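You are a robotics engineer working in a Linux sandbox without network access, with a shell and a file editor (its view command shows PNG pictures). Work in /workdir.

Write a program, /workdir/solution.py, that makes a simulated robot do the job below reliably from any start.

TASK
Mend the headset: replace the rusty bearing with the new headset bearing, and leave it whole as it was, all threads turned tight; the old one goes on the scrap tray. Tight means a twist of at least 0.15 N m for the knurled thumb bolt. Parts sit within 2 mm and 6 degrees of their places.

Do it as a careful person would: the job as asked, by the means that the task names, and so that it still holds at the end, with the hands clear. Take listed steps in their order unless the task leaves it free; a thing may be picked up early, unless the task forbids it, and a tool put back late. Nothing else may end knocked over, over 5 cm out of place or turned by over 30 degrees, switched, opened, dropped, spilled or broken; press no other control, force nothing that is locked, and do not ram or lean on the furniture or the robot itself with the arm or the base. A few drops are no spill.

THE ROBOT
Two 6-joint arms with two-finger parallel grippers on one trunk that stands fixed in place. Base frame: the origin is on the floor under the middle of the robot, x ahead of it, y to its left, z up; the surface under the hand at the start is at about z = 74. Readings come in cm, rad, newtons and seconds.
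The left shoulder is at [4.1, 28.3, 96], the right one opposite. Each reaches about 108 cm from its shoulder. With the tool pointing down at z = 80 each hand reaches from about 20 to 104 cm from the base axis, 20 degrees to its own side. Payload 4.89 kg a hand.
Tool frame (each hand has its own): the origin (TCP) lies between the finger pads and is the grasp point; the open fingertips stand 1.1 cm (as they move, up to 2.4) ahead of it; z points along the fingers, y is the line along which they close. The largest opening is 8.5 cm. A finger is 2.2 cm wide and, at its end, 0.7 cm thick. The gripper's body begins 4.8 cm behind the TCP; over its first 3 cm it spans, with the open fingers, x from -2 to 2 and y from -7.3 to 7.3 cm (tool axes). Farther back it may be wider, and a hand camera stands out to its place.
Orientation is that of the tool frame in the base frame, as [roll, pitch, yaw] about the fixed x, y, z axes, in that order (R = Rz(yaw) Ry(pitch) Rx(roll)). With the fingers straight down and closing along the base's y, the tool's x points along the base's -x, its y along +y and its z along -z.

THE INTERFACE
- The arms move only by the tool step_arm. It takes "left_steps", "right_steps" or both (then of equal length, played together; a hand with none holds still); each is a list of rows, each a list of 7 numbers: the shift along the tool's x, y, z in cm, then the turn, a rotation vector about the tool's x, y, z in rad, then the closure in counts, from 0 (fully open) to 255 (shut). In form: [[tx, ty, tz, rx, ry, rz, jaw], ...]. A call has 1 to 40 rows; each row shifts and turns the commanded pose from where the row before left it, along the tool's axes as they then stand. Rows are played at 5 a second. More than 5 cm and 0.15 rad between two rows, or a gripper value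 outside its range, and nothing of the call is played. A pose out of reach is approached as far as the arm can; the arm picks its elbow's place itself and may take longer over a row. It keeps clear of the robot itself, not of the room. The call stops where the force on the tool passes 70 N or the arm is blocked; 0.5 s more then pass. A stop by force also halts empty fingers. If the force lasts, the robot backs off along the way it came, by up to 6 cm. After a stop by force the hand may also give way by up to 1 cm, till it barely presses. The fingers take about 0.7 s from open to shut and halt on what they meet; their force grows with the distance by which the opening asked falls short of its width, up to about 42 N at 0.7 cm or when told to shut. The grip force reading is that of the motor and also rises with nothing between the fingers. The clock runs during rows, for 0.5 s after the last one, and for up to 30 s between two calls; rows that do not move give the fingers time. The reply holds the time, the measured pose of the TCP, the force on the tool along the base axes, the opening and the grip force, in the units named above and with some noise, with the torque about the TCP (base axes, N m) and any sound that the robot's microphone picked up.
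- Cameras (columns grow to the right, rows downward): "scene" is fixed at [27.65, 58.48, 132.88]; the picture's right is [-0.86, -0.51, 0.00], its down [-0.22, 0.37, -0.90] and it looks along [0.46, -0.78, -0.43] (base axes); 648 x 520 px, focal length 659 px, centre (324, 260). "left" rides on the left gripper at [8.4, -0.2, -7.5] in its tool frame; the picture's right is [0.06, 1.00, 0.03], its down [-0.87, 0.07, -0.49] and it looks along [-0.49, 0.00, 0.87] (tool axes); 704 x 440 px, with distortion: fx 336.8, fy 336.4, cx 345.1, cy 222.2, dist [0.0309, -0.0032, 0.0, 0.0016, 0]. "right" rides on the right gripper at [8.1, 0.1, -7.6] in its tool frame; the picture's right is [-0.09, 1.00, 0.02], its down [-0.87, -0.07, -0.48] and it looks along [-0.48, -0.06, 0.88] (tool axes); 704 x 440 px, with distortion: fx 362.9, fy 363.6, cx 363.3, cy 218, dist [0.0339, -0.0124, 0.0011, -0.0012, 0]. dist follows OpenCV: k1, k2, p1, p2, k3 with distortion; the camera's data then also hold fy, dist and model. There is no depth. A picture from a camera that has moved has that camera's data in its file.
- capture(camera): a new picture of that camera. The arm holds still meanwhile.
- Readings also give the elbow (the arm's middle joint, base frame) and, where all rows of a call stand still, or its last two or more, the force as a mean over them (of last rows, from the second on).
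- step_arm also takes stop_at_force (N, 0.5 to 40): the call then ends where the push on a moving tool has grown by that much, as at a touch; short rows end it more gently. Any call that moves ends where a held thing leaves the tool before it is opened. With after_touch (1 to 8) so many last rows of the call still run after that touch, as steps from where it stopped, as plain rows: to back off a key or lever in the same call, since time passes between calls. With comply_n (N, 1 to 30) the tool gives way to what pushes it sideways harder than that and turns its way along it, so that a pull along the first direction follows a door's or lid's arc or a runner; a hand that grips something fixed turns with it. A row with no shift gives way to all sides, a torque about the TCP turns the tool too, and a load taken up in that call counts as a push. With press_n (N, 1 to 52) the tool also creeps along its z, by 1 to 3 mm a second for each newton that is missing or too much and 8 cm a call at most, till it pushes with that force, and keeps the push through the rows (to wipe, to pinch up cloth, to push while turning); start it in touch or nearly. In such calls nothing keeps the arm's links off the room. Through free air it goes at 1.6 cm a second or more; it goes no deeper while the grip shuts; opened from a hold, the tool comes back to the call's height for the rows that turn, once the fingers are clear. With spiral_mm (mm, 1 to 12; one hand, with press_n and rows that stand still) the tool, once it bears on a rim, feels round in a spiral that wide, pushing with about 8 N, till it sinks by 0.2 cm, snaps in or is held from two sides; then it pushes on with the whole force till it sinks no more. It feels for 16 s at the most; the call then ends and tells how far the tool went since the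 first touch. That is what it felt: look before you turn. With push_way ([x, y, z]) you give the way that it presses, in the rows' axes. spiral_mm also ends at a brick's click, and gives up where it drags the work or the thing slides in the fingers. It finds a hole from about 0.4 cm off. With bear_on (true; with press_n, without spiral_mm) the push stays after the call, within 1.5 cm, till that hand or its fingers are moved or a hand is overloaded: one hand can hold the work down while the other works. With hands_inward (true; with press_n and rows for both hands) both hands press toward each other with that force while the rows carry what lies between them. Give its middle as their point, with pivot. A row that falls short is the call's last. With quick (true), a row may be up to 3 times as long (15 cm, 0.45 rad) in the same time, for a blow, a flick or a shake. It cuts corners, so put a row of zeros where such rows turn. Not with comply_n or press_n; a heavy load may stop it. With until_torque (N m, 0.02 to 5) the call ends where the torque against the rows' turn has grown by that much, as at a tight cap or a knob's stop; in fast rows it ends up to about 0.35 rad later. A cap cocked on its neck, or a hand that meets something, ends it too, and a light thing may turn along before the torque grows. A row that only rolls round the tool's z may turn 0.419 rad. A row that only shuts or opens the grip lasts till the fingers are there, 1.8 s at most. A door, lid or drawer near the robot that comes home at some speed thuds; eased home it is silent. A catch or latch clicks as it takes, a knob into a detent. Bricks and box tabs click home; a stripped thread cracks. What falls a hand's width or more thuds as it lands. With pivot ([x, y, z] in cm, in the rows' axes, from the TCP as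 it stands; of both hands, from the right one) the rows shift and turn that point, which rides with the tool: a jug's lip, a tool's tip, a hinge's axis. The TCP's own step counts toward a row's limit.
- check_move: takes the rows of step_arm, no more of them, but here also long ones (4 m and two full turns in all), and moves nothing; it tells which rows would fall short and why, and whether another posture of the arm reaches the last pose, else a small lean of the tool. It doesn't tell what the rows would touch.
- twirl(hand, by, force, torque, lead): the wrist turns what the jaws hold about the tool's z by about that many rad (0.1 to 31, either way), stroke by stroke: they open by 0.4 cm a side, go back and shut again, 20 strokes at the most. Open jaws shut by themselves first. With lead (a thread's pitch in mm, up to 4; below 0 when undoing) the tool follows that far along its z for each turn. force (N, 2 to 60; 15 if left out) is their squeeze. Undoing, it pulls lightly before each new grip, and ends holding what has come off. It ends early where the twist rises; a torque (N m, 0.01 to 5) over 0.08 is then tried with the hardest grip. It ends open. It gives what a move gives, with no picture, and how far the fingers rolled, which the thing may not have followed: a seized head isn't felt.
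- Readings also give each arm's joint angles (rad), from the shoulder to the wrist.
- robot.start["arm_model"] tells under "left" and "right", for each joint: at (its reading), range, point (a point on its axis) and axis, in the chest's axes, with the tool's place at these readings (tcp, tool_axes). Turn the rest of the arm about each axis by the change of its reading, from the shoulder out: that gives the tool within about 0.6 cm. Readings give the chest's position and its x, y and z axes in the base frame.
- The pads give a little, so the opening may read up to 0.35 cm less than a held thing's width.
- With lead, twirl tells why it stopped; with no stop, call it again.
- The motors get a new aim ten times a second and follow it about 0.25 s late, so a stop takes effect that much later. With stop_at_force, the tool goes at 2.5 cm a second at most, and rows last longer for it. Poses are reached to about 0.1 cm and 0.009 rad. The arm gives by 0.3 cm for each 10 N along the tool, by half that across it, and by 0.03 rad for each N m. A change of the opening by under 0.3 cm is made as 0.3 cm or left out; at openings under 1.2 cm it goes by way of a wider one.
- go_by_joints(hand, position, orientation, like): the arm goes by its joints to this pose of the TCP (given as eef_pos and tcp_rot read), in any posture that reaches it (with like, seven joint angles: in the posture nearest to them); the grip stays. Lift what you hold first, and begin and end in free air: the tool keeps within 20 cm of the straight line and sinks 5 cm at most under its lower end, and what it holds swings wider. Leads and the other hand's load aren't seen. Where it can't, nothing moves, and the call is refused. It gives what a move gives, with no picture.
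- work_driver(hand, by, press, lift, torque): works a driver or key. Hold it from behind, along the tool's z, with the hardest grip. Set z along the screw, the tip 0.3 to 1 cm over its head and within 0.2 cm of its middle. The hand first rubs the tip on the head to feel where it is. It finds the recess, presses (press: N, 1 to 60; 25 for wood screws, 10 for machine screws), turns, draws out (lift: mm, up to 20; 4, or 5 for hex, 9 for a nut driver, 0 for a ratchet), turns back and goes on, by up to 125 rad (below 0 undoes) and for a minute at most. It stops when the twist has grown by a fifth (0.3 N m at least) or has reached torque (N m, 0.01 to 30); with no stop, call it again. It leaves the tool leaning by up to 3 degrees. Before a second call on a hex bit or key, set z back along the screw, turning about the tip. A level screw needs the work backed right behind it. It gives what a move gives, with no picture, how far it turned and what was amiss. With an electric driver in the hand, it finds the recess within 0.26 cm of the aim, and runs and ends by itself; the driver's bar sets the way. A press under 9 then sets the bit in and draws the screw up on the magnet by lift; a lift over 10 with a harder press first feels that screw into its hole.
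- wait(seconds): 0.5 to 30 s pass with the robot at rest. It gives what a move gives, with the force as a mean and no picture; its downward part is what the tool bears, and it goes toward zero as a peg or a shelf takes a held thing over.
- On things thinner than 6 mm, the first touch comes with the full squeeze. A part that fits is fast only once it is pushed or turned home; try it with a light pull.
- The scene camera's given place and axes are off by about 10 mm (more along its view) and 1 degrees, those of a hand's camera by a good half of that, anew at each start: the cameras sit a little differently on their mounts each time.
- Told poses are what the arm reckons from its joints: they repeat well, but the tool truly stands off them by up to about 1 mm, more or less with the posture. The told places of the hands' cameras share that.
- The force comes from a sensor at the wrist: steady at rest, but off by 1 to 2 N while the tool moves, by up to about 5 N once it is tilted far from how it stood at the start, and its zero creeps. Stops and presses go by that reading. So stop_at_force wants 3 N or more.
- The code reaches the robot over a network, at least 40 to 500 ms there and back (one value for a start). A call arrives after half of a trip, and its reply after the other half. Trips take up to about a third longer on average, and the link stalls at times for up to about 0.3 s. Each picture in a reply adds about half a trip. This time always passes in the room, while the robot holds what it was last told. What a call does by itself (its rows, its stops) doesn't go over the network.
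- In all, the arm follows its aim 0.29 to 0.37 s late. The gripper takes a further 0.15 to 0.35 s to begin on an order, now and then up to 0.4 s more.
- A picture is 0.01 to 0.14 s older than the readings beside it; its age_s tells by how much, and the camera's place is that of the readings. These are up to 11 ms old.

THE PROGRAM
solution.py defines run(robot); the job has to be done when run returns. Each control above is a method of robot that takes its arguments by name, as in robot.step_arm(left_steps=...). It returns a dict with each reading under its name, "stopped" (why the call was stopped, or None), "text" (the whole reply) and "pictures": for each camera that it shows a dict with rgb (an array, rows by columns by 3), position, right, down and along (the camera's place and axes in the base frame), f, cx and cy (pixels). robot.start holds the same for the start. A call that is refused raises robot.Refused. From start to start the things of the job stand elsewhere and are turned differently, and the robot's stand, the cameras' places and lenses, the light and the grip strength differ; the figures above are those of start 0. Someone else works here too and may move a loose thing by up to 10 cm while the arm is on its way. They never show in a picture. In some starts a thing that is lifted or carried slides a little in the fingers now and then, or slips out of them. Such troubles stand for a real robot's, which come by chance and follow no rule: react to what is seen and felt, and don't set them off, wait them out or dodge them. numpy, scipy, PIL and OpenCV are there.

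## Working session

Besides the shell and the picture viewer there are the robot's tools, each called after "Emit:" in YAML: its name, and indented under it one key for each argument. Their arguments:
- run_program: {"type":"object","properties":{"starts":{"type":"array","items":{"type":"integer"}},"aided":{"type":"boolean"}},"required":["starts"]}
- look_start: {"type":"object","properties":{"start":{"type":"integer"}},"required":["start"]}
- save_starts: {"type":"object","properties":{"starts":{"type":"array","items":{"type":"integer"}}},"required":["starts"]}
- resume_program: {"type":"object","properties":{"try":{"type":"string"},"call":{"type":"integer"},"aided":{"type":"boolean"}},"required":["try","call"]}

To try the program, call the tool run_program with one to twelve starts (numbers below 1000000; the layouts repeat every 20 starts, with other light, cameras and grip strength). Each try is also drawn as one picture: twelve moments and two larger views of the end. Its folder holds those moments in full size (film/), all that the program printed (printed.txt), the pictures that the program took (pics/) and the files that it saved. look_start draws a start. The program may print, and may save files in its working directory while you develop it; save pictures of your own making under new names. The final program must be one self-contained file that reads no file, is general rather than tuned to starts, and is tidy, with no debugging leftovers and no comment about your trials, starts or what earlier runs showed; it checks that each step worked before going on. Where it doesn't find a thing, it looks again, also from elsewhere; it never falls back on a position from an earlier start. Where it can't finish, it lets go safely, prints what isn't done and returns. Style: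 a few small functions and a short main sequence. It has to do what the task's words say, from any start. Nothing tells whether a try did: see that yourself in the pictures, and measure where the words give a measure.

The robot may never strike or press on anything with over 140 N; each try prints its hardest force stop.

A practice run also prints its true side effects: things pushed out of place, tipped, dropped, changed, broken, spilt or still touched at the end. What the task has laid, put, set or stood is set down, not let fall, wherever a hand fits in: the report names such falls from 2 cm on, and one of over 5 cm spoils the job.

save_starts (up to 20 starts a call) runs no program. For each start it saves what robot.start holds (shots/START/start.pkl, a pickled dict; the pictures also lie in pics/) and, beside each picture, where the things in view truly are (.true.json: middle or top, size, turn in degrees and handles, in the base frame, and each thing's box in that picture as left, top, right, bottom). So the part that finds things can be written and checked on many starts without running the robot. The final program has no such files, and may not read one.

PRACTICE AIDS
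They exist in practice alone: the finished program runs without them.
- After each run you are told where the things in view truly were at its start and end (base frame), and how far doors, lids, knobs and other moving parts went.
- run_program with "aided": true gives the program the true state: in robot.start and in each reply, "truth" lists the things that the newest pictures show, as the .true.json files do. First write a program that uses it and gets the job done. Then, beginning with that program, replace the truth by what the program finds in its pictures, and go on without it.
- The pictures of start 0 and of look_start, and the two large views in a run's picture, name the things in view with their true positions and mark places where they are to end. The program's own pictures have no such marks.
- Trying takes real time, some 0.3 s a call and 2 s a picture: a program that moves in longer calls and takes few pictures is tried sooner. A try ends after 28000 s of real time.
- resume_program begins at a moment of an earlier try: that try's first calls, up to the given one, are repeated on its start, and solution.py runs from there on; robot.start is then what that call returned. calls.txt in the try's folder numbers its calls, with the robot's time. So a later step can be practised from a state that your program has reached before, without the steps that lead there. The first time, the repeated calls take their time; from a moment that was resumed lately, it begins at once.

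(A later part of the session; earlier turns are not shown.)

```bash
cd /workdir; cat dev/p4_job.py
```

```text
# ---------------------------------------------------------------- finding things

def feel_top(hand, top, gap, reach):
    """By how much a thing stands higher than top, as felt with the fingertips at this opening."""
    place = top + fingertip(gap) * UP
    hand.set_gap(gap)
    need(hand.move(place + reach * UP, speed=2.5, stop_at_force=6) and hand.feel(place[2] - reach),
         'the top of the headset is not where it was expected')
    return hand.place[2] - place[2]


def survey(hand, stand, aside, lean, headings):
    """Calibrate the hand's camera on the headset and fix the stand's pose; gives a wide view of the bench."""
    views = [hand.look_from(stand[:3] + [*aside, 39], tool_axes(0, lean))]
    views += [hand.look_from(stand[:3] + (BOLT_TOP + 9) * UP, tool_axes(heading)) for heading in headings]
    pictures = [view.picture for view in views]
    _, seen, share = calibrate(pictures, stand, False)
    need(share > 0.5, 'the headset is not in the pictures')
    stand = np.r_[seen[:2], stand[2:]]
    stand[2] += feel_top(hand, stand[:3] + BOLT_TOP * UP, 0, 2.2)
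    hand.let_go(4.8)
    hand.fix, stand, share = calibrate(pictures, stand, True)
    need(share > 0.5, 'the pictures of the headset do not agree')
    views = [View(picture, hand.fix) for picture in pictures]
    hand.stand = max((stand + [0, 0, 0, turn] for turn in (0, 90, -90, -180)), key=lambda pose: sum(
        len(edges(view, part.shape, pose + [0, 0, part.seat, 0], 2)[0])
        for view in views for part in (BAR_STEM, HEAD_TUBE)))
    steel = views[0].colours(views[0].project(placed(lathe((0.7, BOLT_TOP)), stand))).mean(0)
    hand.balance = hand.balance * steel.mean() / steel
    LOG('balance', hand.balance)
    LOG('survey', hand.fix, hand.stand, share)
    return views[0]


def find_board(hand, view):
    """Find the board in a wide view, and fix its place by a close look at the hole of the bolt holder."""
    hand.board, share = fit(view, BOARD, [hand.stand], 8, 0.5)
    LOG('board', hand.board, share)
    need(share > 0.4, 'the board is not in view')
    guess = rest_of(hand, THUMB_BOLT) + [0, 0, *THUMB_BOLT.rest_ledges, 0]
    hole = locate(hand, HOLDER, guess)
    hand.withdraw()
    need(hole is not None and np.linalg.norm(hole - guess) < 2, 'the bolt holder is not on the board')
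    hand.board += hole - guess


def find_headset(hand):
    """Find the fork stand and its board, looking from several places if need be."""
    for x, y in [(52, -14), (42, -28), (58, 0), (42, -4), (60, -34)]:
        view = hand.look_from([x, y, 116], tool_axes(0))
        stand, share = fit(view, PLATE, [np.array([x + 8, y, 75.2, -90])], 25, 0.3)
        with suppress(Trouble):
            need(share > 0.3, 'the fork stand is not in view')
            view = survey(hand, stand, (-4, (y + 14) / 3 - 4), -12, (0, 150, 75))
            hand.heading = hand.stand[3] + 180
            hand.places.update({part.shape: seat_of(hand, part) for part in (THUMB_BOLT, *STACK, OLD_BEARING)})
            return find_board(hand, view)
    raise Trouble('the headset and its board were not found')


def seat_of(hand, part):
    return hand.stand + [0, 0, part.seat, 0]


def rest_of(hand, part):
    return np.r_[placed(part.rest, hand.board), hand.stand[3]]


def on_fork(hand, pose):
    return pose[2] > hand.stand[2] + 4 and apart(pose, hand.stand) < 1.5


def others(hand, shape):
    """The solids of the fork and of all parts but this one, each filled down to its foot."""
    return [placed(solid, hand.stand) for solid in FORK] + [
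        placed(np.vstack([solid, solid * [1, 1, 0]]), pose)
        for other, pose in hand.places.items() if other.solids is not shape.solids for solid in other.solids]


def ground(hand):
    return [placed(PLATE.solids[0], hand.stand), *(placed(solid, hand.board) for solid in GROUND)]


def distances(points, solid):
    """About how far the points lie outside a convex solid or polygon."""
    faces = ConvexHull(solid).equations
    return (points @ faces[:, :-1].T + faces[:, -1]).max(-1)


def roomy(hand, shape, stances):
    """The first stance, led by the tool's place and axes, that is in reach and keeps the hand off other things."""
    solids = ground(hand) + others(hand, shape)
    for place, axes, *more in stances:
        balls, radii = hand.bulk(place, axes)
        if all((distances(balls, solid) > radii).all() for solid in solids) and hand.reaches(place, axes):
            return place, axes, *more
    raise Trouble(f'there is no room for the hand at the {shape.name}')


TURNS = sorted(range(-165, 166, 15), key=abs)


def altitude(hand, shape, pose):
    """The height of a thing's foot over the ground that is under the bulk of it."""
    centre = placed(np.vstack(shape.solids).mean(0), pose)
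    return pose[2] - max(solid[:, 2].max() for solid in ground(hand) if distances(centre[:2], solid[:, :2]) < 0)


def recognise(hand, shape, guess, reach, enough):
    """Poses that fit a new picture, the likeliest first: as guessed, or anyhow on the table, board or plate."""
    view, cell = hand.look(others(hand, shape)), 0.1 + reach / 500
    fits = [(*fit(view, shape, [guess], reach, cell), 0)]
    for look, lift, play, *tilt in [(shape, 0, 0.5), *FALLEN]:
        doubt = play / 5  # the more play, the easier a fit by chance
        if look.name == shape.name and fits[0][1] < 0.98 - doubt:
            guesses = [np.r_[guess[:2], hand.stand[2] + z + lift, guess[3], tilt] for z in (TABLE, 0, PLATE.height)]
            pose, share = fit(view, look, guesses, reach + 3.5, cell,
                              lambda found: abs(altitude(hand, look, found) - lift) < play)
            fits.append((pose, share, doubt))
    LOG('see', reach, shape.name, *(np.r_[pose, share] for pose, share, _ in fits), TRUE(hand, shape))
    fits.sort(key=lambda found: found[2] - found[1])
    return [pose for pose, share, doubt in fits if share > enough + doubt ** 2]


def sightings(hand, shape, guess):
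    """Poses at which the thing seems to be, as seen from one high place after another."""
    for aside in ([0, 0], [8, 6], [-9, 0], [0, -14], [0, 12], [4, -28]):
        hand.travel(np.r_[(guess[:2] + 2 * hand.stand[:2]) / 3 + aside, hand.stand[2] + 29], tool_axes(hand.heading))
        yield from recognise(hand, shape, guess, 24, 0.5)


def locate(hand, shape, guess):
    """The pose of a thing as seen from close by, or None; if it is not at the guess, it is sought all around."""
    choices = [tool_axes(hand.heading + turn, lean) for lean, turn in product((0, 20, LEAN), TURNS)]
    for near in chain([guess], sightings(hand, shape, guess)):
        with suppress(Trouble):
            near = np.r_[middle(shape, near)[:2], guess[2:]]
            tips = near[:3] + (shape.height + 4) * UP
            place, axes = roomy(hand, shape, [(tips - 2.1 * axes[:, 2], axes) for axes in choices])
            need(hand.travel(place + 0.5 * UP, axes), 'the way down is not free')
            for pose in recognise(hand, shape, near, 2.5, 0.62):
                return pose
    return None


def find(hand, part):
    """Note where a part is that has left the fork; one that was lost near the steerer may have slid down it."""
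    last, rest = hand.places[part.shape], rest_of(hand, part)
    if apart(last, rest) < 1:
        last = rest
    elif len(last) > 4:
        last = np.r_[middle(part.shape, last)[:2], hand.stand[2:]]
    pose = None if on_fork(hand, last) else locate(hand, part.shape, last)
    need(pose is not None or apart(last, hand.stand) < 3, f'the {part.shape.name} was not found')
    hand.places[part.shape] = seat_of(hand, part) if pose is None else pose
    return hand.places[part.shape]


def follow_stand(hand):
    """Take it into account if the stand has been nudged."""
    hand.travel(hand.stand[:3] + 27 * UP, tool_axes(hand.heading))
    pose, share = refine(hand.look(), PLATE, hand.stand)
    LOG('follow', pose - hand.stand, share)
    if share > 0.5 and apart(pose, hand.stand) > 0.12:
        hand.stand = pose


def twist_of(hand, part):
    """By how much a part on the fork is turned out of line, as seen from both its sides."""
    above = hand.stand[:3] + (BOLT_TOP + 9) * UP
    hand.travel(above, tool_axes(hand.heading))
    views = [hand.look_from(above, tool_axes(heading)) for heading in (150, 0)]
    fits = [max((refine(view, part.shape, seat_of(hand, part) + [0, 0, 0, turn]) for turn in range(-24, 25, 8)),
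                key=lambda found: found[1]) for view in views]
    LOG('twist', part.shape.name, *(np.r_[pose - seat_of(hand, part), share] for pose, share in fits))
    need(min(share for _, share in fits) > 0.2, f'the {part.shape.name} is not seen on the fork')
    return np.mean([pose[3] for pose, _ in fits]) - hand.stand[3]


# ---------------------------------------------------------------- handling the parts

def grips(hand, part, pose):
    """Ways to take the part, the usual one first: the tool's place and axes, and the axes to carry it level."""
    if part is BAR_STEM and lying(pose):  # on its side, its two clamps have changed roles
        pose = np.r_[placed([5, -0.6, 2], pose), pose[3] - 90]
    hold = part.shape.height - 0.07 if upended(pose) else part.hold
    keyed, frame, turns = part.shape.sweep > 0, spin(hand.heading), TURNS
    if keyed or aslant(pose):
        frame, turns = spin(*pose[3:]) @ spin(180), (0, 180, -20, 20)
    holds = product([0], (part.lean, *LEANS), turns)
    by_nose = product([5.8], LEANS, (0, 180)) if part is BAR_STEM else ()
    for ahead, lean, turn in chain(holds, by_nose):
        axes = frame @ tool_axes(turn, lean)
        x, z = (0.95, 0.12 * bool(lean)) if abs(lean) <= LEAN else (0.7, -0.7)  # leaning pads grip with a corner
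        place = placed([ahead, 0, hold], pose) - axes @ [x * np.sign(lean), 0, fingertip(part.width) + z]
        if not too_flat(axes):
            yield place, axes, tool_axes(hand.heading + turn * keyed, lean)


def grip(hand, part, pose):
    """Bring the open fingers round the part and shut them."""
    hand.set_gap(part.width + 1.4)
    ways = grips(hand, part, pose)
    place, axes, load_axes = next(ways) if on_fork(hand, pose) else roomy(hand, part.shape, ways)
    if apart(place, hand.aim) > 2.5 or np.abs(axes - hand.axes).max() > 0.3:
        need(hand.travel(place + 5 * UP, axes), f'the {part.shape.name} is out of reach')
    hand.ease(place, axes)
    LOG('grip', part.shape.name, ANGLES(axes, hand), hand.place - place)
    need(np.linalg.norm(hand.place - place) < 0.5, f'the fingers do not get round the {part.shape.name}')
    hand.hold(part, pose[:3] - upended(pose) * part.shape.height * UP, load_axes)


def grip_stub(hand, pose):
    """Take the fallen head tube by its upper stub, to be carried so nearly upright that it lands on its foot."""
    stub = placed([-4.6, 0, 7.4], pose)
    grip(hand, TUBE_STUB, np.r_[stub, pose[3], pose[4] - 75, 90])
    hand.foot += (pose[:3] - stub) @ hand.axes
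    hand.load_axes = tool_axes(50, 63) @ spin(-90 * np.sign(hand.foot[1]))


def pick_up(hand, part):
    """Find the part, grip it and lift it a little; gives the pose in which it lay."""
    pose = find(hand, part)
    if part is HEAD_TUBE and lying(pose):
        grip_stub(hand, pose)
    else:
        grip(hand, part, pose)
    if not hand.to_height(hand.aim[2] + 1.5, 1.5, stop_at_force=22):
        hand.let_go(part.width)
        raise Trouble(f'the {part.shape.name} does not lift')
    return pose


SEARCH = [radius * np.array([np.cos(a), np.sin(a), 0]) for radius, count in ((0, 1), (0.11, 6), (0.22, 12), (0.33, 18))
          for a in np.arange(count) * 2 * np.pi / count]


def pass_ledge(hand, ledge, axes, depth):
    """Get the held part to this depth under the place of the hand at which it can catch.

    A part in a firm grip is rubbed round on the ledge; any other is lifted and tried a little aside.
    """
    part = hand.load
    for aside in SEARCH[:2] if part.firm else SEARCH:
        hand.ease(ledge + aside + 0.25 * UP, axes)
        before = np.inf
        while before - hand.place[2] > 0.04 and ledge[2] - hand.place[2] < depth:
            before = hand.place[2]
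            hand.feel(ledge[2] - depth - 0.3)
        LOG('ledge', part.shape.name, hand.place - ledge, TRUTH(hand, part))
        ledge = np.r_[ledge[:2], max(ledge[2], hand.place[2] - 0.1)]  # a part that has slid in the grip meets it early
        if part.firm and ledge[2] - hand.place[2] < depth:
            hand.press(10, 3, spiral_mm=4)
            LOG('spiral', part.shape.name, hand.place - ledge, TRUTH(hand, part))
        if ledge[2] - hand.place[2] >= depth:
            return
        need(ledge[2] - hand.place[2] < 0.3, f'the {part.shape.name} is cocked')
        hand.to_height(ledge[2] + 0.8, 3)
    raise Trouble(f'the {part.shape.name} does not go on')


def put(hand, target, ledges):
    """Carry the held part to the target, lower it past the ledges till it bears, and let go."""
    part = hand.load
    slack = part.slack if on_fork(hand, target) else max(part.shape.height - part.hold, 0.6)  # as far as it can slide
    ways = [(target[:3] - axes @ hand.foot, axes) for axes in (spin(turn) @ hand.load_axes for turn in TURNS)]
    home, axes = ways[0] if on_fork(hand, target) else roomy(hand, part.shape, ways)
    if apart(home, hand.place) > 1 or np.abs(axes - hand.axes).max() > 0.1:
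        need(hand.travel(home + (max(ledges, default=2) + 1.5) * UP, axes), 'the place is out of reach')
    for ledge in ledges:
        if hand.place[2] - home[2] > max(ledge - 0.7, slack):
            pass_ledge(hand, home + ledge * UP, axes, min(0.7, ledge - slack))
    for force in (0, 12, 18) if ledges else (0,):
        if force:
            hand.press(force, 8)
        if hand.place[2] > home[2] + 0.8:
            hand.to_height(home[2] + 0.5, 2.5, stop_at_force=8)
        need(hand.feel(home[2] - 2), f'nothing was felt under the {part.shape.name}')
        LOG('down', part.shape.name, force, hand.place - home, TRUTH(hand, part))
        if hand.place[2] < home[2] + slack:
            hand.places[part.shape] = target
            return hand.let_go(part.width)
    raise Trouble(f'the {part.shape.name} does not go home')


def put_aside(hand):
    """Set down at its rest whatever the hand still holds."""
    if hand.load:
        put(hand, rest_of(hand, hand.load), hand.load.rest_ledges)


def hand_over(left, right):
    """Pass a part that the left hand holds by its underside to the right hand, which takes it by its top."""
    part, top, axes = left.load, np.array([51, 2, left.stand[2] + 37]), tool_axes(50, 90)
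    offer = tool_axes(230, 90) @ spin(-90) @ tool_axes(left.heading).T @ left.load_axes
    foot = top + part.shape.height * axes[:, 2]
    place = foot - (part.hold - 0.1 + fingertip(part.width)) * axes[:, 2]
    right.set_gap(part.width + 1.4)
    need(left.travel(top - offer @ left.foot, offer) and right.travel(place - 8 * axes[:, 2], axes)
         and right.move(place, axes, 2.5, 1, stop_at_force=8), 'the hands do not meet')
    right.hold(part, foot, tool_axes(right.heading))
    left.set_gap(part.width + 1.4)
    left.move(left.aim - 8 * offer[:, 2])


def turn_over(left, right, spot):
    """Turn the part that the right hand holds upside down, by way of this spot."""
    part = right.load
    put(right, spot, ())
    right.withdraw()
    with suppress(Trouble):
        if upended(pick_up(left, part)):
            hand_over(left, right)
    if left.load:
        right.withdraw()
        put(left, spot, ())
    left.withdraw()


def take(hand, part):
    """Get the part into the hand, the right way up; false if it lay or is held in an unusual way."""
    pose, spot = pick_up(hand, part), np.r_[placed(FREE_SPOT, hand.board), 0]
    if upended(pose):
        turn_over(hand.other, hand, spot)
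    elif part is BAR_STEM and lying(pose):  # set on its edge and past the balance, it tips upright
        hand.load_axes = tool_axes(hand.board[3] + 180, 52) @ spin(90)
        put(hand, np.r_[placed(TIPPING_SPOT, hand.board), 0], ())
    elif part is THUMB_BOLT and too_flat(hand.load_axes):  # lay it where there is room for a better grip
        hand.load_axes = hand.aim_axes
        put(hand, spot, ())
    return len(pose) == 4 and np.allclose(hand.load_axes, tool_axes(hand.heading, part.lean))


def shift(hand, part, target_of, ledges):
    """Bring the part to its target; after a mishap, find it again and begin with a fresh grip."""
    for attempt in range(7):
        try:
            if attempt:
                put_aside(hand)
                follow_stand(hand)
            need(hand.load or take(hand, part), f'the {part.shape.name} is not held straight')
            return put(hand, target_of(hand, part), ledges)
        except Trouble as trouble:
            complaint = str(trouble)
            LOG('TROUBLE', complaint, TRUTH(hand, part))
    raise Trouble(complaint)


def park(hand, part):
    shift(hand, part, rest_of, part.rest_ledges)


def mount(hand, part):
    shift(hand, part, seat_of, part.ledges)


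def align(hand, part):
    """Turn a part on the fork till it is in line with the stand."""
    for _ in range(4):
        twist = twist_of(hand, part)
        if abs(twist) < 2.5:
            return
        grip(hand, part, seat_of(hand, part) + [0, 0, 0, twist])
        hand.move(hand.aim, hand.load_axes, rest=1)
        hand.let_go(part.width)
    raise Trouble(f'the {part.shape.name} does not stay in line')


# ---------------------------------------------------------------- the steps of the job

def look_around(left, right):
    """Let each hand learn where the headset is, and note where its parts are."""
    left.move(left.home, tool_axes(0))
    find_headset(right)
    left.board = right.board
    survey(left, right.stand, (6, 14), 0, (40, -110, -35))
    left.heading = -22
    left.withdraw()


def twirl_bolt(hand, by, **options):
    """Centre the fingers on the thumb bolt and twirl it; gives why that stopped, and how far it went in rad."""
    hand.set_gap(4)
    need(hand.ease(seat_of(hand, THUMB_BOLT)[:3] + (THUMB_BOLT.hold + fingertip(THUMB_BOLT.width)) * UP),
         'the fingers do not get round the thumb bolt')
    hand.note(hand.robot.twirl(hand=hand.side, by=by, force=30, lead=float(np.sign(by)), **options))
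    LOG('twirl', hand.reply['stopped'], hand.reply['fingers rolled'], hand.reply['strokes'], TRUTH(hand, THUMB_BOLT))
    return hand.reply['stopped'] or '', abs(hand.reply['fingers rolled'])


def undo_bolt(hand, thread=35.5):
    """Undo the thumb bolt, whose thread is this many rad long, and draw it out."""
    hand.travel(hand.stand[:3] + (BOLT_TOP + 4) * UP, tool_axes(hand.heading))
    seat = seat_of(hand, THUMB_BOLT)[:3]
    for _ in range(8):
        why, rolled = twirl_bolt(hand, -25)
        thread -= rolled
        if 'come off' in why or thread < 0:
            with suppress(Trouble):  # if the bolt is lost here, it is sought when it is to be parked
                hand.hold(THUMB_BOLT, seat + (0.5 if 'come off' in why else 0.05) * UP, tool_axes(hand.heading))
                if not hand.to_height(hand.aim[2] + 2.5, 1, stop_at_force=18):
                    continue
            return
    raise Trouble('the thumb bolt does not come off')


def strip_fork(hand):
    for part in (THUMB_BOLT, *STACK):
        park(hand, part)
    hand.withdraw()


def scrap_old_bearing(hand):
    """Carry the rusty bearing to the tray, till it is seen to lie there."""
    def tray_floors():
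        return (tray + [0, 0, 0.4, 0] for tray in sightings(hand, TRAY, hand.stand + [30, 15, TABLE, 0]))

    for _ in range(7):
        floor = next(tray_floors(), None)
        need(floor is not None, 'the scrap tray was not found')
        with suppress(Trouble):
            if not hand.load:
                take(hand, OLD_BEARING)
            put(hand, floor, ())
        if not hand.load and any(apart(pose, floor) < 3.5 for floor in tray_floors()
                                 for pose in recognise(hand, SCRAPPED, floor, 3, 0.45)):
            return
    raise Trouble('the rusty bearing is not on the scrap tray')


def change_bearing(hand):
    """Scrap the rusty bearing, once the new one has been seen, and seat the new one in its place."""
    guess = hand.stand + [19, 14, 0.8, 0]
    new = next(sightings(hand, BEARING, guess), None)
    need(new is not None, 'the new bearing was not found')
    hand.places[BEARING] = np.r_[new[:2], guess[2:]]
    scrap_old_bearing(hand)
    mount(hand, NEW_BEARING)
    hand.withdraw()


def press_tube_home(hand):
    """The head tube is a push fit on the bearing: press on its top with the fingertips."""
    top = seat_of(hand, BEARING_COVER)[:3]
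    for force in (30, 40, 50, 50, None):
        proud = feel_top(hand, top, 3.6, 0.9)
        LOG('tube top', proud, hand.gap, TRUTH(hand, HEAD_TUBE))
        if proud < 0.14:
            return hand.to_height(hand.aim[2] + 1)
        need(force, 'the head tube does not go home on the bearing')
        hand.press(force, 15)
        hand.to_height(hand.aim[2] + 1.2 + 0.06 * force, rest=2)  # the arm first springs back


def build_up(hand):
    mount(hand, HEAD_TUBE)
    press_tube_home(hand)
    follow_stand(hand)
    mount(hand, BEARING_COVER)
    mount(hand, SPACER_RING)
    align(hand, HEAD_TUBE)
    for part in (BAR_STEM, TOP_CAP, THUMB_BOLT):
        mount(hand, part)
    align(hand, BAR_STEM)


def tighten_bolt(hand):
    """Screw the thumb bolt in till it no longer turns, and feel that its head is as low as it was."""
    hand.travel(hand.stand[:3] + (BOLT_TOP + 4) * UP, tool_axes(hand.heading))
    for _ in range(9):
        why, rolled = twirl_bolt(hand, 25, torque=0.3)
        if 'torque' in why and rolled < 2:
            hand.let_go(THUMB_BOLT.width)
            proud = feel_top(hand, hand.stand[:3] + BOLT_TOP * UP, 0, 0.9)
            LOG('top', proud)
            hand.to_height(hand.aim[2] + 1)
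            if proud < 0.13:
                return
    raise Trouble('the thumb bolt is not tight')


def check_alignment(hand):
    for part in (BAR_STEM, HEAD_TUBE):
        need(abs(twist_of(hand, part)) < 6, f'the {part.shape.name} is out of line')


def stand_down(hand):
    """Set down whatever the hand still holds, open it and take it out of the way."""
    with suppress(Trouble, hand.robot.Refused):
        put_aside(hand)
    with suppress(Trouble, hand.robot.Refused):
        if hand.load:
            hand.to_height(hand.stand[2], stop_at_force=6)
        hand.set_gap(max(hand.gap, 6))
        if hand.stand is not None:
            hand.withdraw()


def run(robot):
    places = {}
    left, right = Hand(robot, 'left', (42, 44, 112), places), Hand(robot, 'right', (42, -48, 112), places)
    left.other, right.other = right, left
    steps = [(look_around, left, right), (undo_bolt, right), (strip_fork, right), (change_bearing, left),
             (build_up, right), (tighten_bolt, right), (check_alignment, right)]
    try:
        while steps:
            step, *hands = steps[0]
            step(*hands)
            del steps[0]
        print('The headset is mended.')
    except (Trouble, robot.Refused) as trouble:
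        undone = ', '.join(step.__name__.replace('_', ' ') for step, *_ in steps)
        print(f'The headset is not mended: {trouble}. Not done: {undone}.')
    stand_down(left)
    stand_down(right)
```

```bash
cd /workdir; cat dev/p0_head.py dev/p1_shapes.py dev/p2_vision.py
```

```text
"""Mend the headset: strip the fork, swap the rusty bearing for the new one and build it up again.

The right hand takes the stack off and puts it back; the left hand, leaning so that the steerer
passes its palm, changes the bearing. Lengths are in cm and angles in degrees. The pose of a thing
is [x, y, z, yaw] of the middle of its foot; one that has tipped over also has its tilt, and maybe a roll.
"""
from contextlib import suppress
from dataclasses import dataclass
from itertools import chain, product

import cv2
import numpy as np
from scipy.ndimage import map_coordinates
from scipy.optimize import least_squares
from scipy.spatial import ConvexHull
from scipy.spatial.transform import Rotation


# ---------------------------------------------------------------- what the things look like

def red(rgb):
    return (rgb[..., 0] - rgb[..., 1]) / (rgb.sum(-1) + 30)


def teal(rgb):
    return -red(rgb)


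def blue(rgb):
    return (rgb[..., 2] - rgb[..., 0]) / (rgb.sum(-1) + 30)


def gold(rgb):
    return -blue(rgb)


def pale(rgb):
    return np.log(rgb[..., 1] + 25) / 3


def dark(rgb):
    return -np.log(rgb.max(-1) + 25) / 3


def rust(rgb):
    return -abs(red(rgb) - 0.24)


def grey(rgb):
    return -2 * abs(blue(rgb))


def lathe(*profile):
    """Points of a round solid about the z axis, from (radius, height) pairs."""
    a = np.linspace(0, 2 * np.pi, 48, endpoint=False)
    return np.vstack([np.c_[r * np.cos(a), r * np.sin(a), np.full(48, z)] for r, z in profile])


def pipe(radius, start, end):
    way = np.subtract(end, start)
    turn = Rotation.align_vectors([way], [[0, 0, 1]])[0]
    return turn.apply(lathe((radius, 0), (radius, np.linalg.norm(way)))) + start


def box(xs, ys, zs):
    return np.array([[x, y, z] for x in xs for y in ys for z in zs], float)


def fingertip(gap):
    """How far the fingertips stand ahead of the TCP at this opening."""
    return np.interp(gap, [0, 1.5, 2.5, 3.5, 4.7, 5.85, 7.2, 8.5], [2.43, 2.46, 2.41, 2.33, 2.18, 1.96, 1.6, 1.11])


def finger_solids(gap):
    """The pads and links of both fingers in the tool's axes, with a little to spare."""
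    y, z = gap / 2 - 0.1, fingertip(gap) + 0.15
    pad = np.vstack([box((-1.25, 1.25), (y, y + 1), [z]), box((-1.25, 1.25), (y, y + 1.8), [z - 4])])
    links = np.vstack([box((-1.6, 1.6), (y, y + 3), [z - 3.6]), box((-2, 2), (y, 7.5), [-5])])
    return [solid * [1, side, 1] for solid in (pad, links) for side in (-1, 1)]


def hand_balls(gap):
    """Balls that fill the hand and its camera, as x, y, z in the tool's axes and radius."""
    y, z = gap / 2 + 0.5, fingertip(gap) - 0.5
    finger = np.array([[-0.7, y, z, 0.35], [0.7, y, z, 0.35], [0, y, 0.4, 1.3], [0, 4.6, -3.6, 2.4]])
    body = [[0, 0, -7.5, 4.2], [0, 0, -14, 4.5], [0, 0, -21, 5], [9.3, 0, -8.4, 3.6]]
    return np.vstack([finger, finger * [1, -1, 1, 1], body])


@dataclass(eq=False)
class Shape:
    """A thing as the camera sees it: convex solids of one tint, with the rims of a hole through them."""
    name: str
    tint: object
    solids: list
    rims: tuple = ()
    sweep: int = 0  # the range of turns in which it is sought; 0 for round things
    screens: tuple = ()  # solids of other things that hide a part of it

    @property
    def height(self):
        return max(solid[:, 2].max() for solid in self.solids)


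def bore(radius, *heights):
    return tuple(lathe((radius, z)) for z in heights)


BOARD = Shape('board', pale, [box((-22, 22), (-15.5, 15.5), [0])], sweep=70)
PLATE = Shape('fork stand', blue, [box((-7, 7), (-7, 7), (0.3, 1.28))], sweep=90)
HOLDER = Shape('bolt holder', dark, [lathe((0.37, 0))])
TRAY = Shape('scrap tray', red, [box((-5.4, 5.4), (-4.4, 4.4), (0.3, 2.6))], sweep=180)
BEARING = Shape('new bearing', blue, [lathe((1.9, 0.7))], bore(1.65, 0.7))
RUSTY = Shape('rusty bearing', rust, [lathe((2.05, 0), (2.05, 0.7))], bore(1.48, 0.05, 0.65))
SCRAPPED = Shape('rusty bearing on the tray', teal, RUSTY.solids, RUSTY.rims)
BOLT = Shape('thumb bolt', blue, [lathe((1.2, 4))])
LYING_BOLT = Shape('thumb bolt', grey, [lathe((1.15, 2.8), (1.25, 2.9), (1.25, 3.9), (1.15, 4)),
                                        lathe((0.27, 0.05), (0.28, 3))], sweep=360)
UPENDED_BOLT = Shape('thumb bolt', grey, [lathe((1.23, 2.8)), lathe((0.29, 0), (0.3, 2.8))])
CAP = Shape('top cap', red, [lathe((1.72, 0.63), (1.72, 1.07))])
BOLTED_CAP = Shape('top cap', red, CAP.solids, screens=(lathe((1.4, 1.7), (1.4, 2.8)),))
SPACER = Shape('spacer', gold, [lathe((1.8, 0), (1.8, 1.2))], bore(1.48, 0.05, 1.15))
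COVER = Shape('bearing cover', dark, [lathe((2.35, 0), (2.35, 0.35), (1.85, 0.9))], bore(1.48, 0.05, 0.9))
UPENDED_COVER = Shape('bearing cover', dark, [lathe((2.35, 0), (2.35, 0.05))], COVER.rims)
STEM = Shape('stem', dark, [lathe((1.93, 0), (1.93, 4)), pipe(1.95, [5, -2, 2], [5, 2, 2]),
                            box((1.6, 3.4), (-1.25, 1.25), (0.6, 3.4)), box((-2.7, -1.6), (-0.9, 0.9), (0.4, 3.6))],
             bore(1.48, 0.05, 3.95), 360)
LYING_STEM = Shape('stem', dark, STEM.solids, np.split(pipe(1.6, [5, -2, 2], [5, 2, 2]), 2), 360)
TUBE = Shape('head tube', teal, [lathe((2.4, 0), (2.4, 9)), pipe(1.27, [0, 0, 7.2], [-5.6, 0, 7.2]),
                                 pipe(1.55, [-1, 0, 3.6], [-5.1, 0, 2.1])], sweep=360)
# How a part may lie after a fall: its looks, the height of its foot and the play in that, its tilt and roll.
FALLEN = [(LYING_BOLT, 0.28, 0.5, 71), (LYING_BOLT, 1.25, 0.5, 90),
          (LYING_STEM, 2, 1.1, 90, 90), *((STEM, 0.6, 1.3, 14, roll) for roll in (0, 90, 180, 270)),
          (TUBE, 0.7, 0.8, -16), *((TUBE, 2.3, 1.3, tilt, roll) for tilt in (50, 90) for roll in (95, -95)),
          (UPENDED_BOLT, 4, 0.5, 180), (CAP, 1.07, 0.5, 180), (UPENDED_COVER, 0.9, 0.5, 180),
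          *((ring, 0.7, 1.3, 22) for ring in (BEARING, RUSTY, CAP, SPACER, COVER))]
GROUND = [box((-90, 90), (-90, 90), (-5, -1.35)), box((-22, 22), (-15.5, 15.5), (-2, 0)),
          box((14.5, 17.5), (6.5, 9.5), (0, 3))]  # table, board and bolt holder
FORK = [lathe((2.5, 1.3), (2.3, 4.6)), lathe((1.5, 4.6), (1.5, 19.6))]


@dataclass(eq=False)
class Part:
    """A thing as the hand takes it."""
    shape: Shape
    width: float  # between the fingers
    hold: float  # height of the fingertips over its foot
    seat: float  # height of its foot over the board when it is on the fork
    ledges: tuple  # heights over its seat at which it can catch on the way down
    rest: tuple  # where it waits, in the board's axes
    rest_ledges: tuple = ()
    lean: float = 0  # of the hand that holds it
    firm: bool = True  # whether it stays straight in the grip when it is pressed on a ledge
    slack: float = 0.15  # how far over its seat it may be let go


TABLE, BOLT_TOP, CLEAR = -1.2, 21.95, 22.5  # heights over the board
LEAN = 39  # of a hand whose palm has to pass the steerer
LEANS = (28, 0, LEAN, -LEAN, 71, -71, 100, -100)  # against a part that is hard to get at
FREE_SPOT = (-17.5, -3, 0)  # in the board's axes; both hands reach it
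TIPPING_SPOT = (13.5, -9.5, 2.8)  # for the middle of a stem that stands on its edge
THUMB_BOLT = Part(BOLT, 2.52, 2.6, 18.5, (1.85,), (16, 8, 0.6), (2.4,), firm=False, slack=0.5)
TOP_CAP = Part(CAP, 3.47, 0.68, 19.25, (0.35,), (2, -12, 0))
BAR_STEM = Part(STEM, 3.98, 1.2, 15.85, (3.75,), (15, -1, 0))
SPACER_RING = Part(SPACER, 3.6, 0.15, 14.65, (4.95,), (-6.5, -12, 0))
BEARING_COVER = Part(COVER, 4.68, 0.07, 13.75, (5.85,), (-14, -11.5, 0), firm=False)
HEAD_TUBE = Part(TUBE, 4.8, 8.05, 4.75, (14.85, 6.5, 0.6), (17.5, -10.5, 0), slack=0.48)
TUBE_STUB = Part(TUBE, 2.54, -0.8, 4.75, (), (-17, -3, 0.5))  # the handle of a head tube that has fallen over
OLD_BEARING = Part(RUSTY, 4.08, 0.1, 4.65, (14.95,), (-17.5, 10, 0), lean=LEAN)
NEW_BEARING = Part(BEARING, 4.08, 0.1, 4.65, (14.95,), (-17.5, 10, 0), lean=LEAN)
STACK = [TOP_CAP, BAR_STEM, SPACER_RING, BEARING_COVER, HEAD_TUBE]


# ---------------------------------------------------------------- seeing

def spin(yaw, tilt=0, roll=0):
    return Rotation.from_euler('ZYZ', [yaw, tilt, roll], degrees=True).as_matrix()


def placed(points, pose):
    return np.asarray(points) @ spin(*pose[3:]).T + pose[:3]


def middle(shape, pose):
    return placed([0, 0, shape.height / 2], pose)


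def tilt_of(pose):
    return abs(pose[4]) if len(pose) > 4 else 0


def upended(pose):
    return tilt_of(pose) == 180


def lying(pose):
    return 60 < tilt_of(pose) < 120


def aslant(pose):
    return 0 < tilt_of(pose) < 180


class View:
    """A picture with its camera, whose told place is corrected by fix (a shift and a turn)."""

    def __init__(self, picture, fix):
        self.picture = picture
        axes = np.array([picture['right'], picture['down'], picture['along']]).T
        self.place = picture['position'] + axes @ fix[:3]
        self.axes = axes @ Rotation.from_rotvec(fix[3:], degrees=True).as_matrix()

    def project(self, points):
        p = self.picture
        q = (points - self.place) @ self.axes
        x, y = np.moveaxis(np.clip(q[..., :2] / np.maximum(q[..., 2:], 0.1), -1.5, 1.5), -1, 0)
        k1, k2, p1, p2, k3 = p.get('dist', np.zeros(5))
        r = x * x + y * y
        radial = 1 + r * (k1 + r * (k2 + r * k3))
        u = x * radial + 2 * p1 * x * y + p2 * (r + 2 * x * x)
        v = y * radial + 2 * p2 * x * y + p1 * (r + 2 * y * y)
        return np.stack([u * p['f'] + p['cx'], v * p.get('fy', p['f']) + p['cy']], -1)

    def shows(self, pixels):
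        """Which pixels lie in the picture and well off the solids that are known to be in the way."""
        clear = np.ones(self.picture['rgb'].shape[:2], np.uint8)
        for solid in self.picture['hidden']:
            cv2.fillConvexPoly(clear, cv2.convexHull(self.project(solid).astype(np.int32)), 0)
        return map_coordinates(cv2.erode(clear, np.ones((9, 9))), [pixels[..., 1], pixels[..., 0]], order=0) > 0

    def colours(self, pixels):
        at = [pixels[..., 1], pixels[..., 0]]
        return np.stack([map_coordinates(self.picture['rgb'][..., c], at, float, 1, 'nearest')
                         for c in range(3)], -1)

    def cast(self, points, z):
        """Where the lines of sight through the points meet the level z."""
        rays = points - self.place
        return self.place[:2] + rays[:, :2] * (z - self.place[2]) / rays[:, 2:]


def scan(view, shape, guess, reach, cell, turns):
    """The few poses, up to reach from the guess, where the shape's tint stands out best from its surroundings."""
    z, yaws = middle(shape, guess)[2], guess[3] + turns
    half = int((max(np.linalg.norm(s, axis=1).max() for s in shape.solids) * 1.3 + 1) / cell)
    steps = np.arange(-half - int(reach / cell), half + int(reach / cell) + 1) * cell
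    x, y = np.meshgrid(guess[0] + steps, guess[1] + steps)
    pixels = view.project(np.dstack([x, y, np.full_like(x, z)]))
    shown = view.shows(pixels).astype(float)
    tint = shape.tint(view.colours(pixels)) * shown

    def mask(points, yaw):
        flat = (view.cast(placed(points, np.r_[guess[:3], yaw, guess[4:]]), z) - guess[:2]) / cell + half
        corners = cv2.convexHull(np.round(flat * 8).astype(np.int32))
        return cv2.fillConvexPoly(np.zeros((2 * half + 1,) * 2, np.uint8), corners, 1, shift=3)

    def mean(values, area):
        total, share = (cv2.filter2D(a, -1, area / area.sum())[half:-half, half:-half] for a in (values, shown))
        return np.where(share > 0.5, total / np.maximum(share, 0.5), np.nan)

    scores, band = [], cv2.getStructuringElement(cv2.MORPH_ELLIPSE, (9, 9))
    for yaw in yaws:
        body = np.max([mask(solid, yaw) for solid in shape.solids], 0)
        if shape.rims:
            body = body * (1 - np.min([mask(rim, yaw) for rim in shape.rims], 0))
        inner, outer = body - cv2.erode(body, band), cv2.dilate(body, band) - body
        around = mean(tint, outer)
        unevenness = np.sqrt(abs(mean(tint ** 2, outer) - around ** 2))
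        scores.append(np.nan_to_num(mean(tint, inner) - around - 0.7 * unevenness, nan=-1))
    scores, x, y = np.array(scores), x[half:-half, half:-half], y[half:-half, half:-half]
    for _ in range(1 + int(reach / 6)):
        turn, row, col = np.unravel_index(scores.argmax(), scores.shape)
        scores[:, np.hypot(x - x[row, col], y - y[row, col]) < 3] = -1
        yield np.r_[x[row, col], y[row, col], guess[2], yaws[turn], guess[4:]]


def outline(view, shape, pose):
    """Points of the shape that form its outline in the picture, and the outward normals there."""
    solids, rims, screens = ([ConvexHull(view.project(placed(body, pose)), qhull_options='QJ') for body in bodies]
                             for bodies in (shape.solids, shape.rims, shape.screens))
    points, normals = [], []
    for body, hull in zip([*shape.solids, *shape.rims], solids + rims):
        for (a, b), line in zip(hull.simplices, hull.equations):
            count = int(min(np.linalg.norm(hull.points[a] - hull.points[b]) / 6, 30)) + 1
            points += [body[a] + (body[b] - body[a]) * (k + 0.5) / count for k in range(count)]
            normals += [-line[:2] if hull in rims else line[:2]] * count
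    points, normals = np.array(points), np.array(normals)
    pixels = view.project(placed(points, pose))
    beyond = pixels + 2.5 * normals

    def within(hulls):
        return sum((beyond @ hull.equations[:, :2].T + hull.equations[:, 2]).max(1) < 0 for hull in hulls)

    free = (within(solids) == 0) | (within(rims) == max(len(rims), 1))
    keep = free & (within(screens) == 0) & view.shows(pixels)
    return points[keep], normals[keep]


def edges(view, shape, pose, reach):
    """Match the outline with the places, up to reach pixels across it, where the shape's tint falls off."""
    points, normals = outline(view, shape, pose)
    pixels = view.project(placed(points, pose))
    steps = np.arange(-reach - 2, reach + 2.1, 0.25)
    rgb = view.colours(pixels[:, None] + normals[:, None] * steps[:, None])
    fall = shape.tint(rgb[:, :-16]) - shape.tint(rgb[:, 16:])
    slope = np.linalg.norm(rgb[:, 4:-12] - rgb[:, 12:-4], axis=-1)
    steps = steps[8:-8]
    best = (fall * np.sqrt(slope) * (1 - 0.4 * (steps / reach) ** 2)).argmax(1)
    weight = (abs(steps - steps[best, None]) <= 1.5) * slope ** 4 + 1e-9
    shift = weight @ steps / weight.sum(1)
    clear = fall[np.arange(len(best)), best] > 0.035
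    return points[clear], normals[clear], (pixels + normals * shift[:, None])[clear], len(points)


def misfit(view, match, pose):
    points, normals, pixels, _ = match
    return ((view.project(placed(points, pose)) - pixels) * normals).sum(1)


def refine(view, shape, pose):
    """Fit the pose to the picture; also gives the share of the outline that then agrees with it."""
    propped = len(pose) == 6 or 0 < tilt_of(pose) < 60
    free = np.eye(len(pose))[slice(None) if propped else [0, 1, 3] if shape.sweep else [0, 1]]
    most = free @ [3, 3, 0.2, 30, 6, 20][:len(pose)]
    for reach in (10, 6, 3, 3):
        match = edges(view, shape, pose, reach)
        step = least_squares(lambda d: np.r_[misfit(view, match, pose + d @ free), 0.02 * d],
                             0 * most, bounds=(-most, most), loss='cauchy', f_scale=reach / 4).x
        pose = pose + step @ free
    return pose, (abs(misfit(view, match, pose)) < 1.5).sum() / max(match[3], 30)


def fit(view, shape, guesses, reach, cell, possible=lambda pose: True):
    """The possible pose near one of the guesses that agrees best with the picture, and its share."""
    sweep, step = (360, 12) if aslant(guesses[0]) else (shape.sweep, 5)
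    sectors = np.array_split(np.arange(-sweep / 2, sweep / 2 + 1, step), 3 if sweep == 360 else 1)
    fits = [refine(view, shape, pose) for guess, turns in product(guesses, sectors)
            for pose in scan(view, shape, guess, reach, cell, turns)]
    return max(((pose, share * possible(pose)) for pose, share in fits), key=lambda found: found[1])


def calibrate(pictures, stand, height_known):
    """Fit the camera's mounting error and the pose of the fork stand to views of the whole headset.

    Also gives the share of the outlines that then agrees with the pictures.
    """
    plate, cap = (PLATE, np.zeros(4)), (BOLTED_CAP, np.array([0, 0, 19.25, 0]))
    state = np.r_[np.zeros(6), stand]
    for reach, marks in [(24, [plate]), (10, [plate]), *((r, [plate, cap]) for r in (16, 8, 4, 3))]:
        matches = [[(edges(View(p, state[:6]), shape, state[6:] + up, reach), up) for shape, up in marks]
                   for p in pictures]

        def errors(s):
            views = [View(p, s[:6]) for p in pictures]
            return np.concatenate([misfit(v, m, s[6:] + up) for v, ms in zip(views, matches) for m, up in ms])

        free = np.delete(np.eye(10), [8] if height_known else [], 0)
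        state = state + least_squares(lambda d: np.r_[errors(state + d @ free), (state + d @ free)[:6]],
                                      np.zeros(len(free)), loss='cauchy', f_scale=reach / 4).x @ free
    return state[:6], state[6:], (abs(errors(state)) < 1.5).sum() / sum(m[3] for ms in matches for m, _ in ms)
```

```bash
cd /workdir; cat dev/p3_hand.py; cat dev/p7_lay.py; cat dev/p9_log.py; cat dev/oc.sh; cat dev/edit.py
```

```text
# ---------------------------------------------------------------- moving

class Trouble(Exception):
    """A step did not work."""


def need(condition, complaint):
    if not condition:
        raise Trouble(complaint)


UP = np.array([0.0, 0.0, 1.0])


def unit(vector):
    return vector / np.linalg.norm(vector)


def apart(one, other):
    return np.linalg.norm(one[:2] - other[:2])


def turn_between(axes, other_axes):
    return Rotation.from_matrix(axes.T @ other_axes).as_rotvec()


def tool_axes(heading, lean=0.0):
    """Fingers down and leaning toward the heading, with the camera behind them."""
    return spin(heading, -lean) @ np.diag([-1.0, 1, -1])


def too_flat(axes):
    return axes[2, 2] > -0.6


class Hand:
    """One arm, with what it knows of the bench."""

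    def __init__(self, robot, side, home, places):
        self.robot, self.side, self.home = robot, side, np.array(home)
        self.places, self.other = places, None  # the pose of each part, and the other hand that shares them
        self.stand = self.board = None  # their poses as this arm reckons them
        self.fix, self.balance = np.zeros(6), np.ones(3)  # corrections of the camera's place and colours
        self.heading = self.jaw = 0.0
        self.load = self.foot = self.load_axes = None  # the held part, its foot in the tool's axes, how to carry it
        self.note(robot.start)

    def note(self, reply):
        """Read the measured pose (place, axes); the commanded one (aim, aim_axes) is taken to be the same."""
        self.reply = reply
        self.aim = self.place = np.array(reply[self.side + '_eef_pos'])
        self.aim_axes = self.axes = Rotation.from_euler('xyz', reply[self.side + '_tcp_rot']).as_matrix()
        self.gap = reply[self.side + '_finger_gap']

    def step(self, rows, **options):
        rows = [[*map(float, row), float(self.jaw)] for row in rows]
        self.note(self.robot.step_arm(**{self.side + '_steps': rows}, **options))
        if self.load and (self.gap < self.load.width - 0.3 or 'left the tool' in str(self.reply['stopped'])):
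            part, foot = self.load, self.place + self.axes @ self.foot
            self.miss(part, foot, part.seat if apart(foot, self.stand) < 1 else 0, 'slipped out of the hand')

    def miss(self, part, place, height, complaint):
        """Open the fingers, and note where to seek a part that is not between them."""
        self.places[part.shape] = np.r_[place[:2], self.stand[2] + height, self.stand[3]]
        self.set_gap(part.width + 1.4)
        raise Trouble(f'the {part.shape.name} {complaint}')

    def move(self, place, axes=None, speed=18.0, rest=0, **stop):
        """Go there in a straight line at speed cm/s; false if the hand was stopped or fell short."""
        start, start_axes = self.aim, self.aim_axes
        axes = start_axes if axes is None else axes
        way, turn = place - start, turn_between(start_axes, axes)
        count = int(max(np.linalg.norm(way) * 5 / speed, np.linalg.norm(turn) / 0.14)) + 1
        rows = [[*Rotation.from_rotvec(-turn * i / count).apply(way @ start_axes) / count, *turn / count]
                for i in range(count)] + [[0] * 6] * rest
        for first in range(0, len(rows), 40):
            self.step(rows[first:first + 40], **stop)
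            if self.reply['stopped']:
                place = start + way * ((self.place - start) @ way) / max(way @ way, 1e-9)
                break
        if np.linalg.norm(place - self.place) > 0.7 or np.abs(axes - self.axes).max() > 0.04:
            return False
        # Half of what the hand misses is put down to the aim, so that later moves make up for it.
        self.aim, self.aim_axes = (place + self.place) / 2, Rotation.from_matrix([axes, self.axes]).mean().as_matrix()
        return not self.reply['stopped']

    def to_height(self, z, speed=8.0, **stop):
        return self.move(np.r_[self.aim[:2], z], speed=speed, **stop)

    def feel(self, z):
        """Sink slowly toward z; true if the hand or its load touched something."""
        return not self.to_height(z, 0.45, stop_at_force=4)

    def ease(self, place, axes=None):
        """Come down on a place gently, the last part in short steps for the sake of precision."""
        return all(self.move(place + height * UP, axes, 2.5, stop_at_force=6) for height in (0.4, 0.2, 0))

    def press(self, force, rows, **options):
        self.step([[0] * 6] * rows, press_n=force, push_way=(-UP @ self.aim_axes).tolist(), **options)

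    def bulk(self, place, axes):
        """The middles and radii of balls that fill the hand and the wrist's joints at this pose."""
        wrist, outward = place - 24.2 * axes[:, 2], np.sign(self.home[1])
        across = unit(np.cross(UP, wrist - [5, 28.3 * outward, 0]))
        back = unit(np.cross(across, axes[:, 2]))
        joints = wrist + np.array([6 * back, 13 * back, 10 * back + 12 * outward * across])
        balls = hand_balls(self.gap)
        return np.vstack([balls[:, :3] @ axes.T + place, joints]), np.r_[balls[:, 3], 5, 5, 5.5]

    def reaches(self, place, axes):
        above = np.r_[place[:2], self.stand[2] + CLEAR + 3]
        rows = np.array([[*(above - self.place) @ self.axes, *turn_between(self.axes, axes), self.jaw],
                         [*(place - above) @ axes, 0, 0, 0, self.jaw]])
        return 'fall short' not in self.robot.check_move(**{self.side + '_steps': rows.tolist()})['text']

    def travel(self, place, axes):
        """Rise clear of the headset, cross over and come down on the place."""
        hang = -(axes @ self.foot)[2] if self.load else 3
        level = max(self.stand[2] + CLEAR + hang, min(self.aim[2], place[2]))
        if self.aim[2] < level - 0.2:
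            self.to_height(level)
        need(self.place[2] > level - 2.5, f'the {self.side} hand cannot rise')
        wrist = self.reply[self.side + '_joint angles'][-1]
        if abs(wrist + turn_between(self.axes, axes)[2]) > 3.5:  # the wrist has to go the other way round
            self.move(self.aim, self.aim_axes @ spin(-np.degrees(wrist)))
        across = self.move(np.r_[place[:2], max(level, place[2])], axes, rest=1)
        return across and (place[2] >= level or self.move(place, axes, rest=1, stop_at_force=8))

    def withdraw(self):
        need(self.travel(self.home, tool_axes(0)), f'the {self.side} hand cannot get out of the way')

    def set_gap(self, gap):
        self.load, self.jaw = None, np.interp(gap, [0, 2.52, 3.53, 4.73, 5.85, 8.5], [255, 180, 150, 115, 80, 0])
        self.move(self.aim, rest=2)

    def hold(self, part, foot, load_axes):
        """Shut the fingers on the part, whose foot is at this place."""
        self.set_gap(0)
        LOG('hold', part.shape.name, (foot - self.place) @ self.axes, self.gap)
        if not -0.3 < self.gap - part.width < 0.08:
            self.miss(part, foot, 0, 'was not gripped')
        self.load, self.foot, self.load_axes = part, (foot - self.place) @ self.axes * [1, 0, 1], load_axes

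    def let_go(self, width):
        self.set_gap(width + 1)
        self.move(self.aim - 3 * self.aim_axes[:, 2], speed=8)

    def look(self, hidden=()):
        picture = self.robot.capture(camera=self.side)['pictures'][self.side]
        fingers = [solid @ self.axes.T + self.place for solid in finger_solids(self.gap)]
        return View({**picture, 'rgb': picture['rgb'] * self.balance, 'hidden': [*fingers, *hidden]}, self.fix)

    def look_from(self, place, axes, hidden=()):
        self.move(np.array(place, float), axes, rest=2)
        return self.look(hidden)




def _outcome(hand, part, what):
    try:
        park(hand, part); ok = 'OK'
    except Trouble as t:
        ok = f'FAILED {t}'
        with suppress(Trouble): put_aside(hand)
    hand.travel(hand.stand[:3] + [0, -6, 30], tool_axes(hand.heading)); hand.look()
    LOG('OUTCOME', what, part.shape.name, ok, rest_of(hand, part), TRUE(hand, part.shape))
    return ok == 'OK'
def _lay(hand, part):
    rng = _rng[0]; take(hand, part); a = hand.board[3] + rng.choice([0, 180]) + rng.uniform(-25, 25)
    hand.move(hand.aim + 1.5 * UP + spin(hand.board[3]) @ [-rng.uniform(0, 7), 1, 0])
    hand.move(hand.aim + spin(a) @ [2, 0, 0], spin(a, 42, -a) @ hand.aim_axes, rest=1)
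    hand.set_gap(8.4); hand.move(hand.aim - 3 * hand.aim_axes[:, 2]); hand.places[part.shape] = np.r_[hand.place[:2], hand.stand[2:]]
    hand.travel(hand.stand[:3] + [-4, -12, 30], tool_axes(hand.heading)); hand.look()
    LOG('LAID', part.shape.name, TRUE(hand, part.shape))
    return _outcome(hand, part, 'laid')
def _drop(hand, part):
    rng = _rng[0]; take(hand, part); u = rng.uniform(22, 34)
    hand.to_height(hand.aim[2] + min(u, 21))
    if u > 21: hand.move(hand.aim + (u - 21) * unit(np.r_[hand.stand[:2] - hand.aim[:2], 0]))
    hand.set_gap(8); hand.places[part.shape] = np.r_[hand.place[:2], hand.stand[2:]]
    hand.travel(hand.stand[:3] + [-4, -12, 30], tool_axes(hand.heading)); hand.look()
    LOG('DROP', part.shape.name, u, TRUE(hand, part.shape))
    return _outcome(hand, part, 'dropped')
def strip_fork(hand):
    _rng.append(np.random.default_rng(int(abs(hand.stand[:3]).sum() * 1e4)))
    for part in (THUMB_BOLT, *STACK):
        park(hand, part)
    for test in (_lay, _drop, _drop, _lay):
        with suppress(Trouble):
            if not test(hand, HEAD_TUBE): break
_rng = []
change_bearing = build_up = tighten_bolt = check_alignment = lambda hand: None
_shift_range = range
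def shift(hand, part, target_of, ledges):
    for attempt in range(5):
        try:
            if attempt:
                put_aside(hand)
            need(hand.load or take(hand, part), f'the {part.shape.name} is not held straight')
            return put(hand, target_of(hand, part), ledges)
        except Trouble as trouble:
            complaint = str(trouble)
            LOG('TROUBLE', complaint, TRUTH(hand, part))
            if 'not found' in complaint: break
    raise Trouble(complaint)


import pickle as _pickle
_events, _lines, _count = [], [], [0]
def LOG(*a):
    np.set_printoptions(precision=2, suppress=True, linewidth=200)
    _lines.append(f'{_count[0]} ' + ' '.join(f'{x:.2f}' if isinstance(x, float) else str(x) for x in a))
class _Logged:
    def __init__(s, robot): s._r = robot; s.start = robot.start; s.Refused = robot.Refused
    def __getattr__(s, name):
        def call(**kw):
            r = getattr(s._r, name)(**kw); _count[0] += 1
            _events.append((_count[0], name, kw, {k: v for k, v in r.items() if k != 'pictures'}, {c: {k: v for k, v in p.items() if k != 'rgb'} for c, p in r.get('pictures', {}).items()}))
            return r
        return call
_run = run
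def run(robot):
    try:
        _run(_Logged(robot))
    finally:
        _pickle.dump(_events, open('events.pkl', 'wb')); open('log.txt', 'w').write('\n'.join(_lines) + '\n')
_TRUE = {'top cap': 'top cap', 'stem': 'handlebar stem', 'spacer': 'headset spacer', 'bearing cover': 'bearing cover', 'head tube': 'head tube', 'new bearing': 'headset bearing', 'rusty bearing': 'rusty', 'thumb bolt': 'knurled'}
def TRUTH(hand, part):
    return ' '.join(f"T{t.get('centre')} y{t.get('yaw'):.0f} t{t.get('tilt')}".replace(', ', ',') for t in hand.reply.get('truth', []) if t['name'].startswith(_TRUE[part.shape.name]))
def TRUE(hand, shape):
    ts = _events[-1][3].get('truth', [])
    return ' '.join(f"T{t.get('centre')} y{t.get('yaw'):.0f} t{t.get('tilt')}".replace(', ', ',') for t in ts if t['name'].startswith(_TRUE.get(shape.name, shape.name)))
_need = need
def need(condition, complaint):
    if not condition: LOG('NEED', complaint)
    _need(condition, complaint)
def ANGLES(axes, hand):
    return np.round([np.degrees(np.arctan2(-axes[0, 1], axes[1, 1])) - hand.heading, np.degrees(np.arcsin(-axes[2, 0]))])
for d in /workdir/runs/$1_*; do echo "== ${d##*_}"; grep "OUTCOME\|DROP\|LAID\|TROUBLE" $d/log.txt | sed 's/\[ *[0-9.]* *-[0-9.]* *[0-9.]* *-[0-9. ]*\]//; s/head tube//g; s/TROUBLE//; s/OUTCOME//; s/the //g' | awk '{k=$0; sub(/^[0-9]* /,"",k); if(k!=p) print; p=k}' | cut -c1-120; done
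def sub(f,a,b):
    s=open(f).read(); assert s.count(a)==1,(f,a,s.count(a)); open(f,'w').write(s.replace(a,b))
def between(f,a,b,new):
    s=open(f).read(); i=s.index(a); j=s.index(b,i); open(f,'w').write(s[:i]+new+s[j:])
H,S,V,M,J=['/workdir/dev/'+f for f in('p0_head.py','p1_shapes.py','p2_vision.py','p3_hand.py','p4_job.py')]
```

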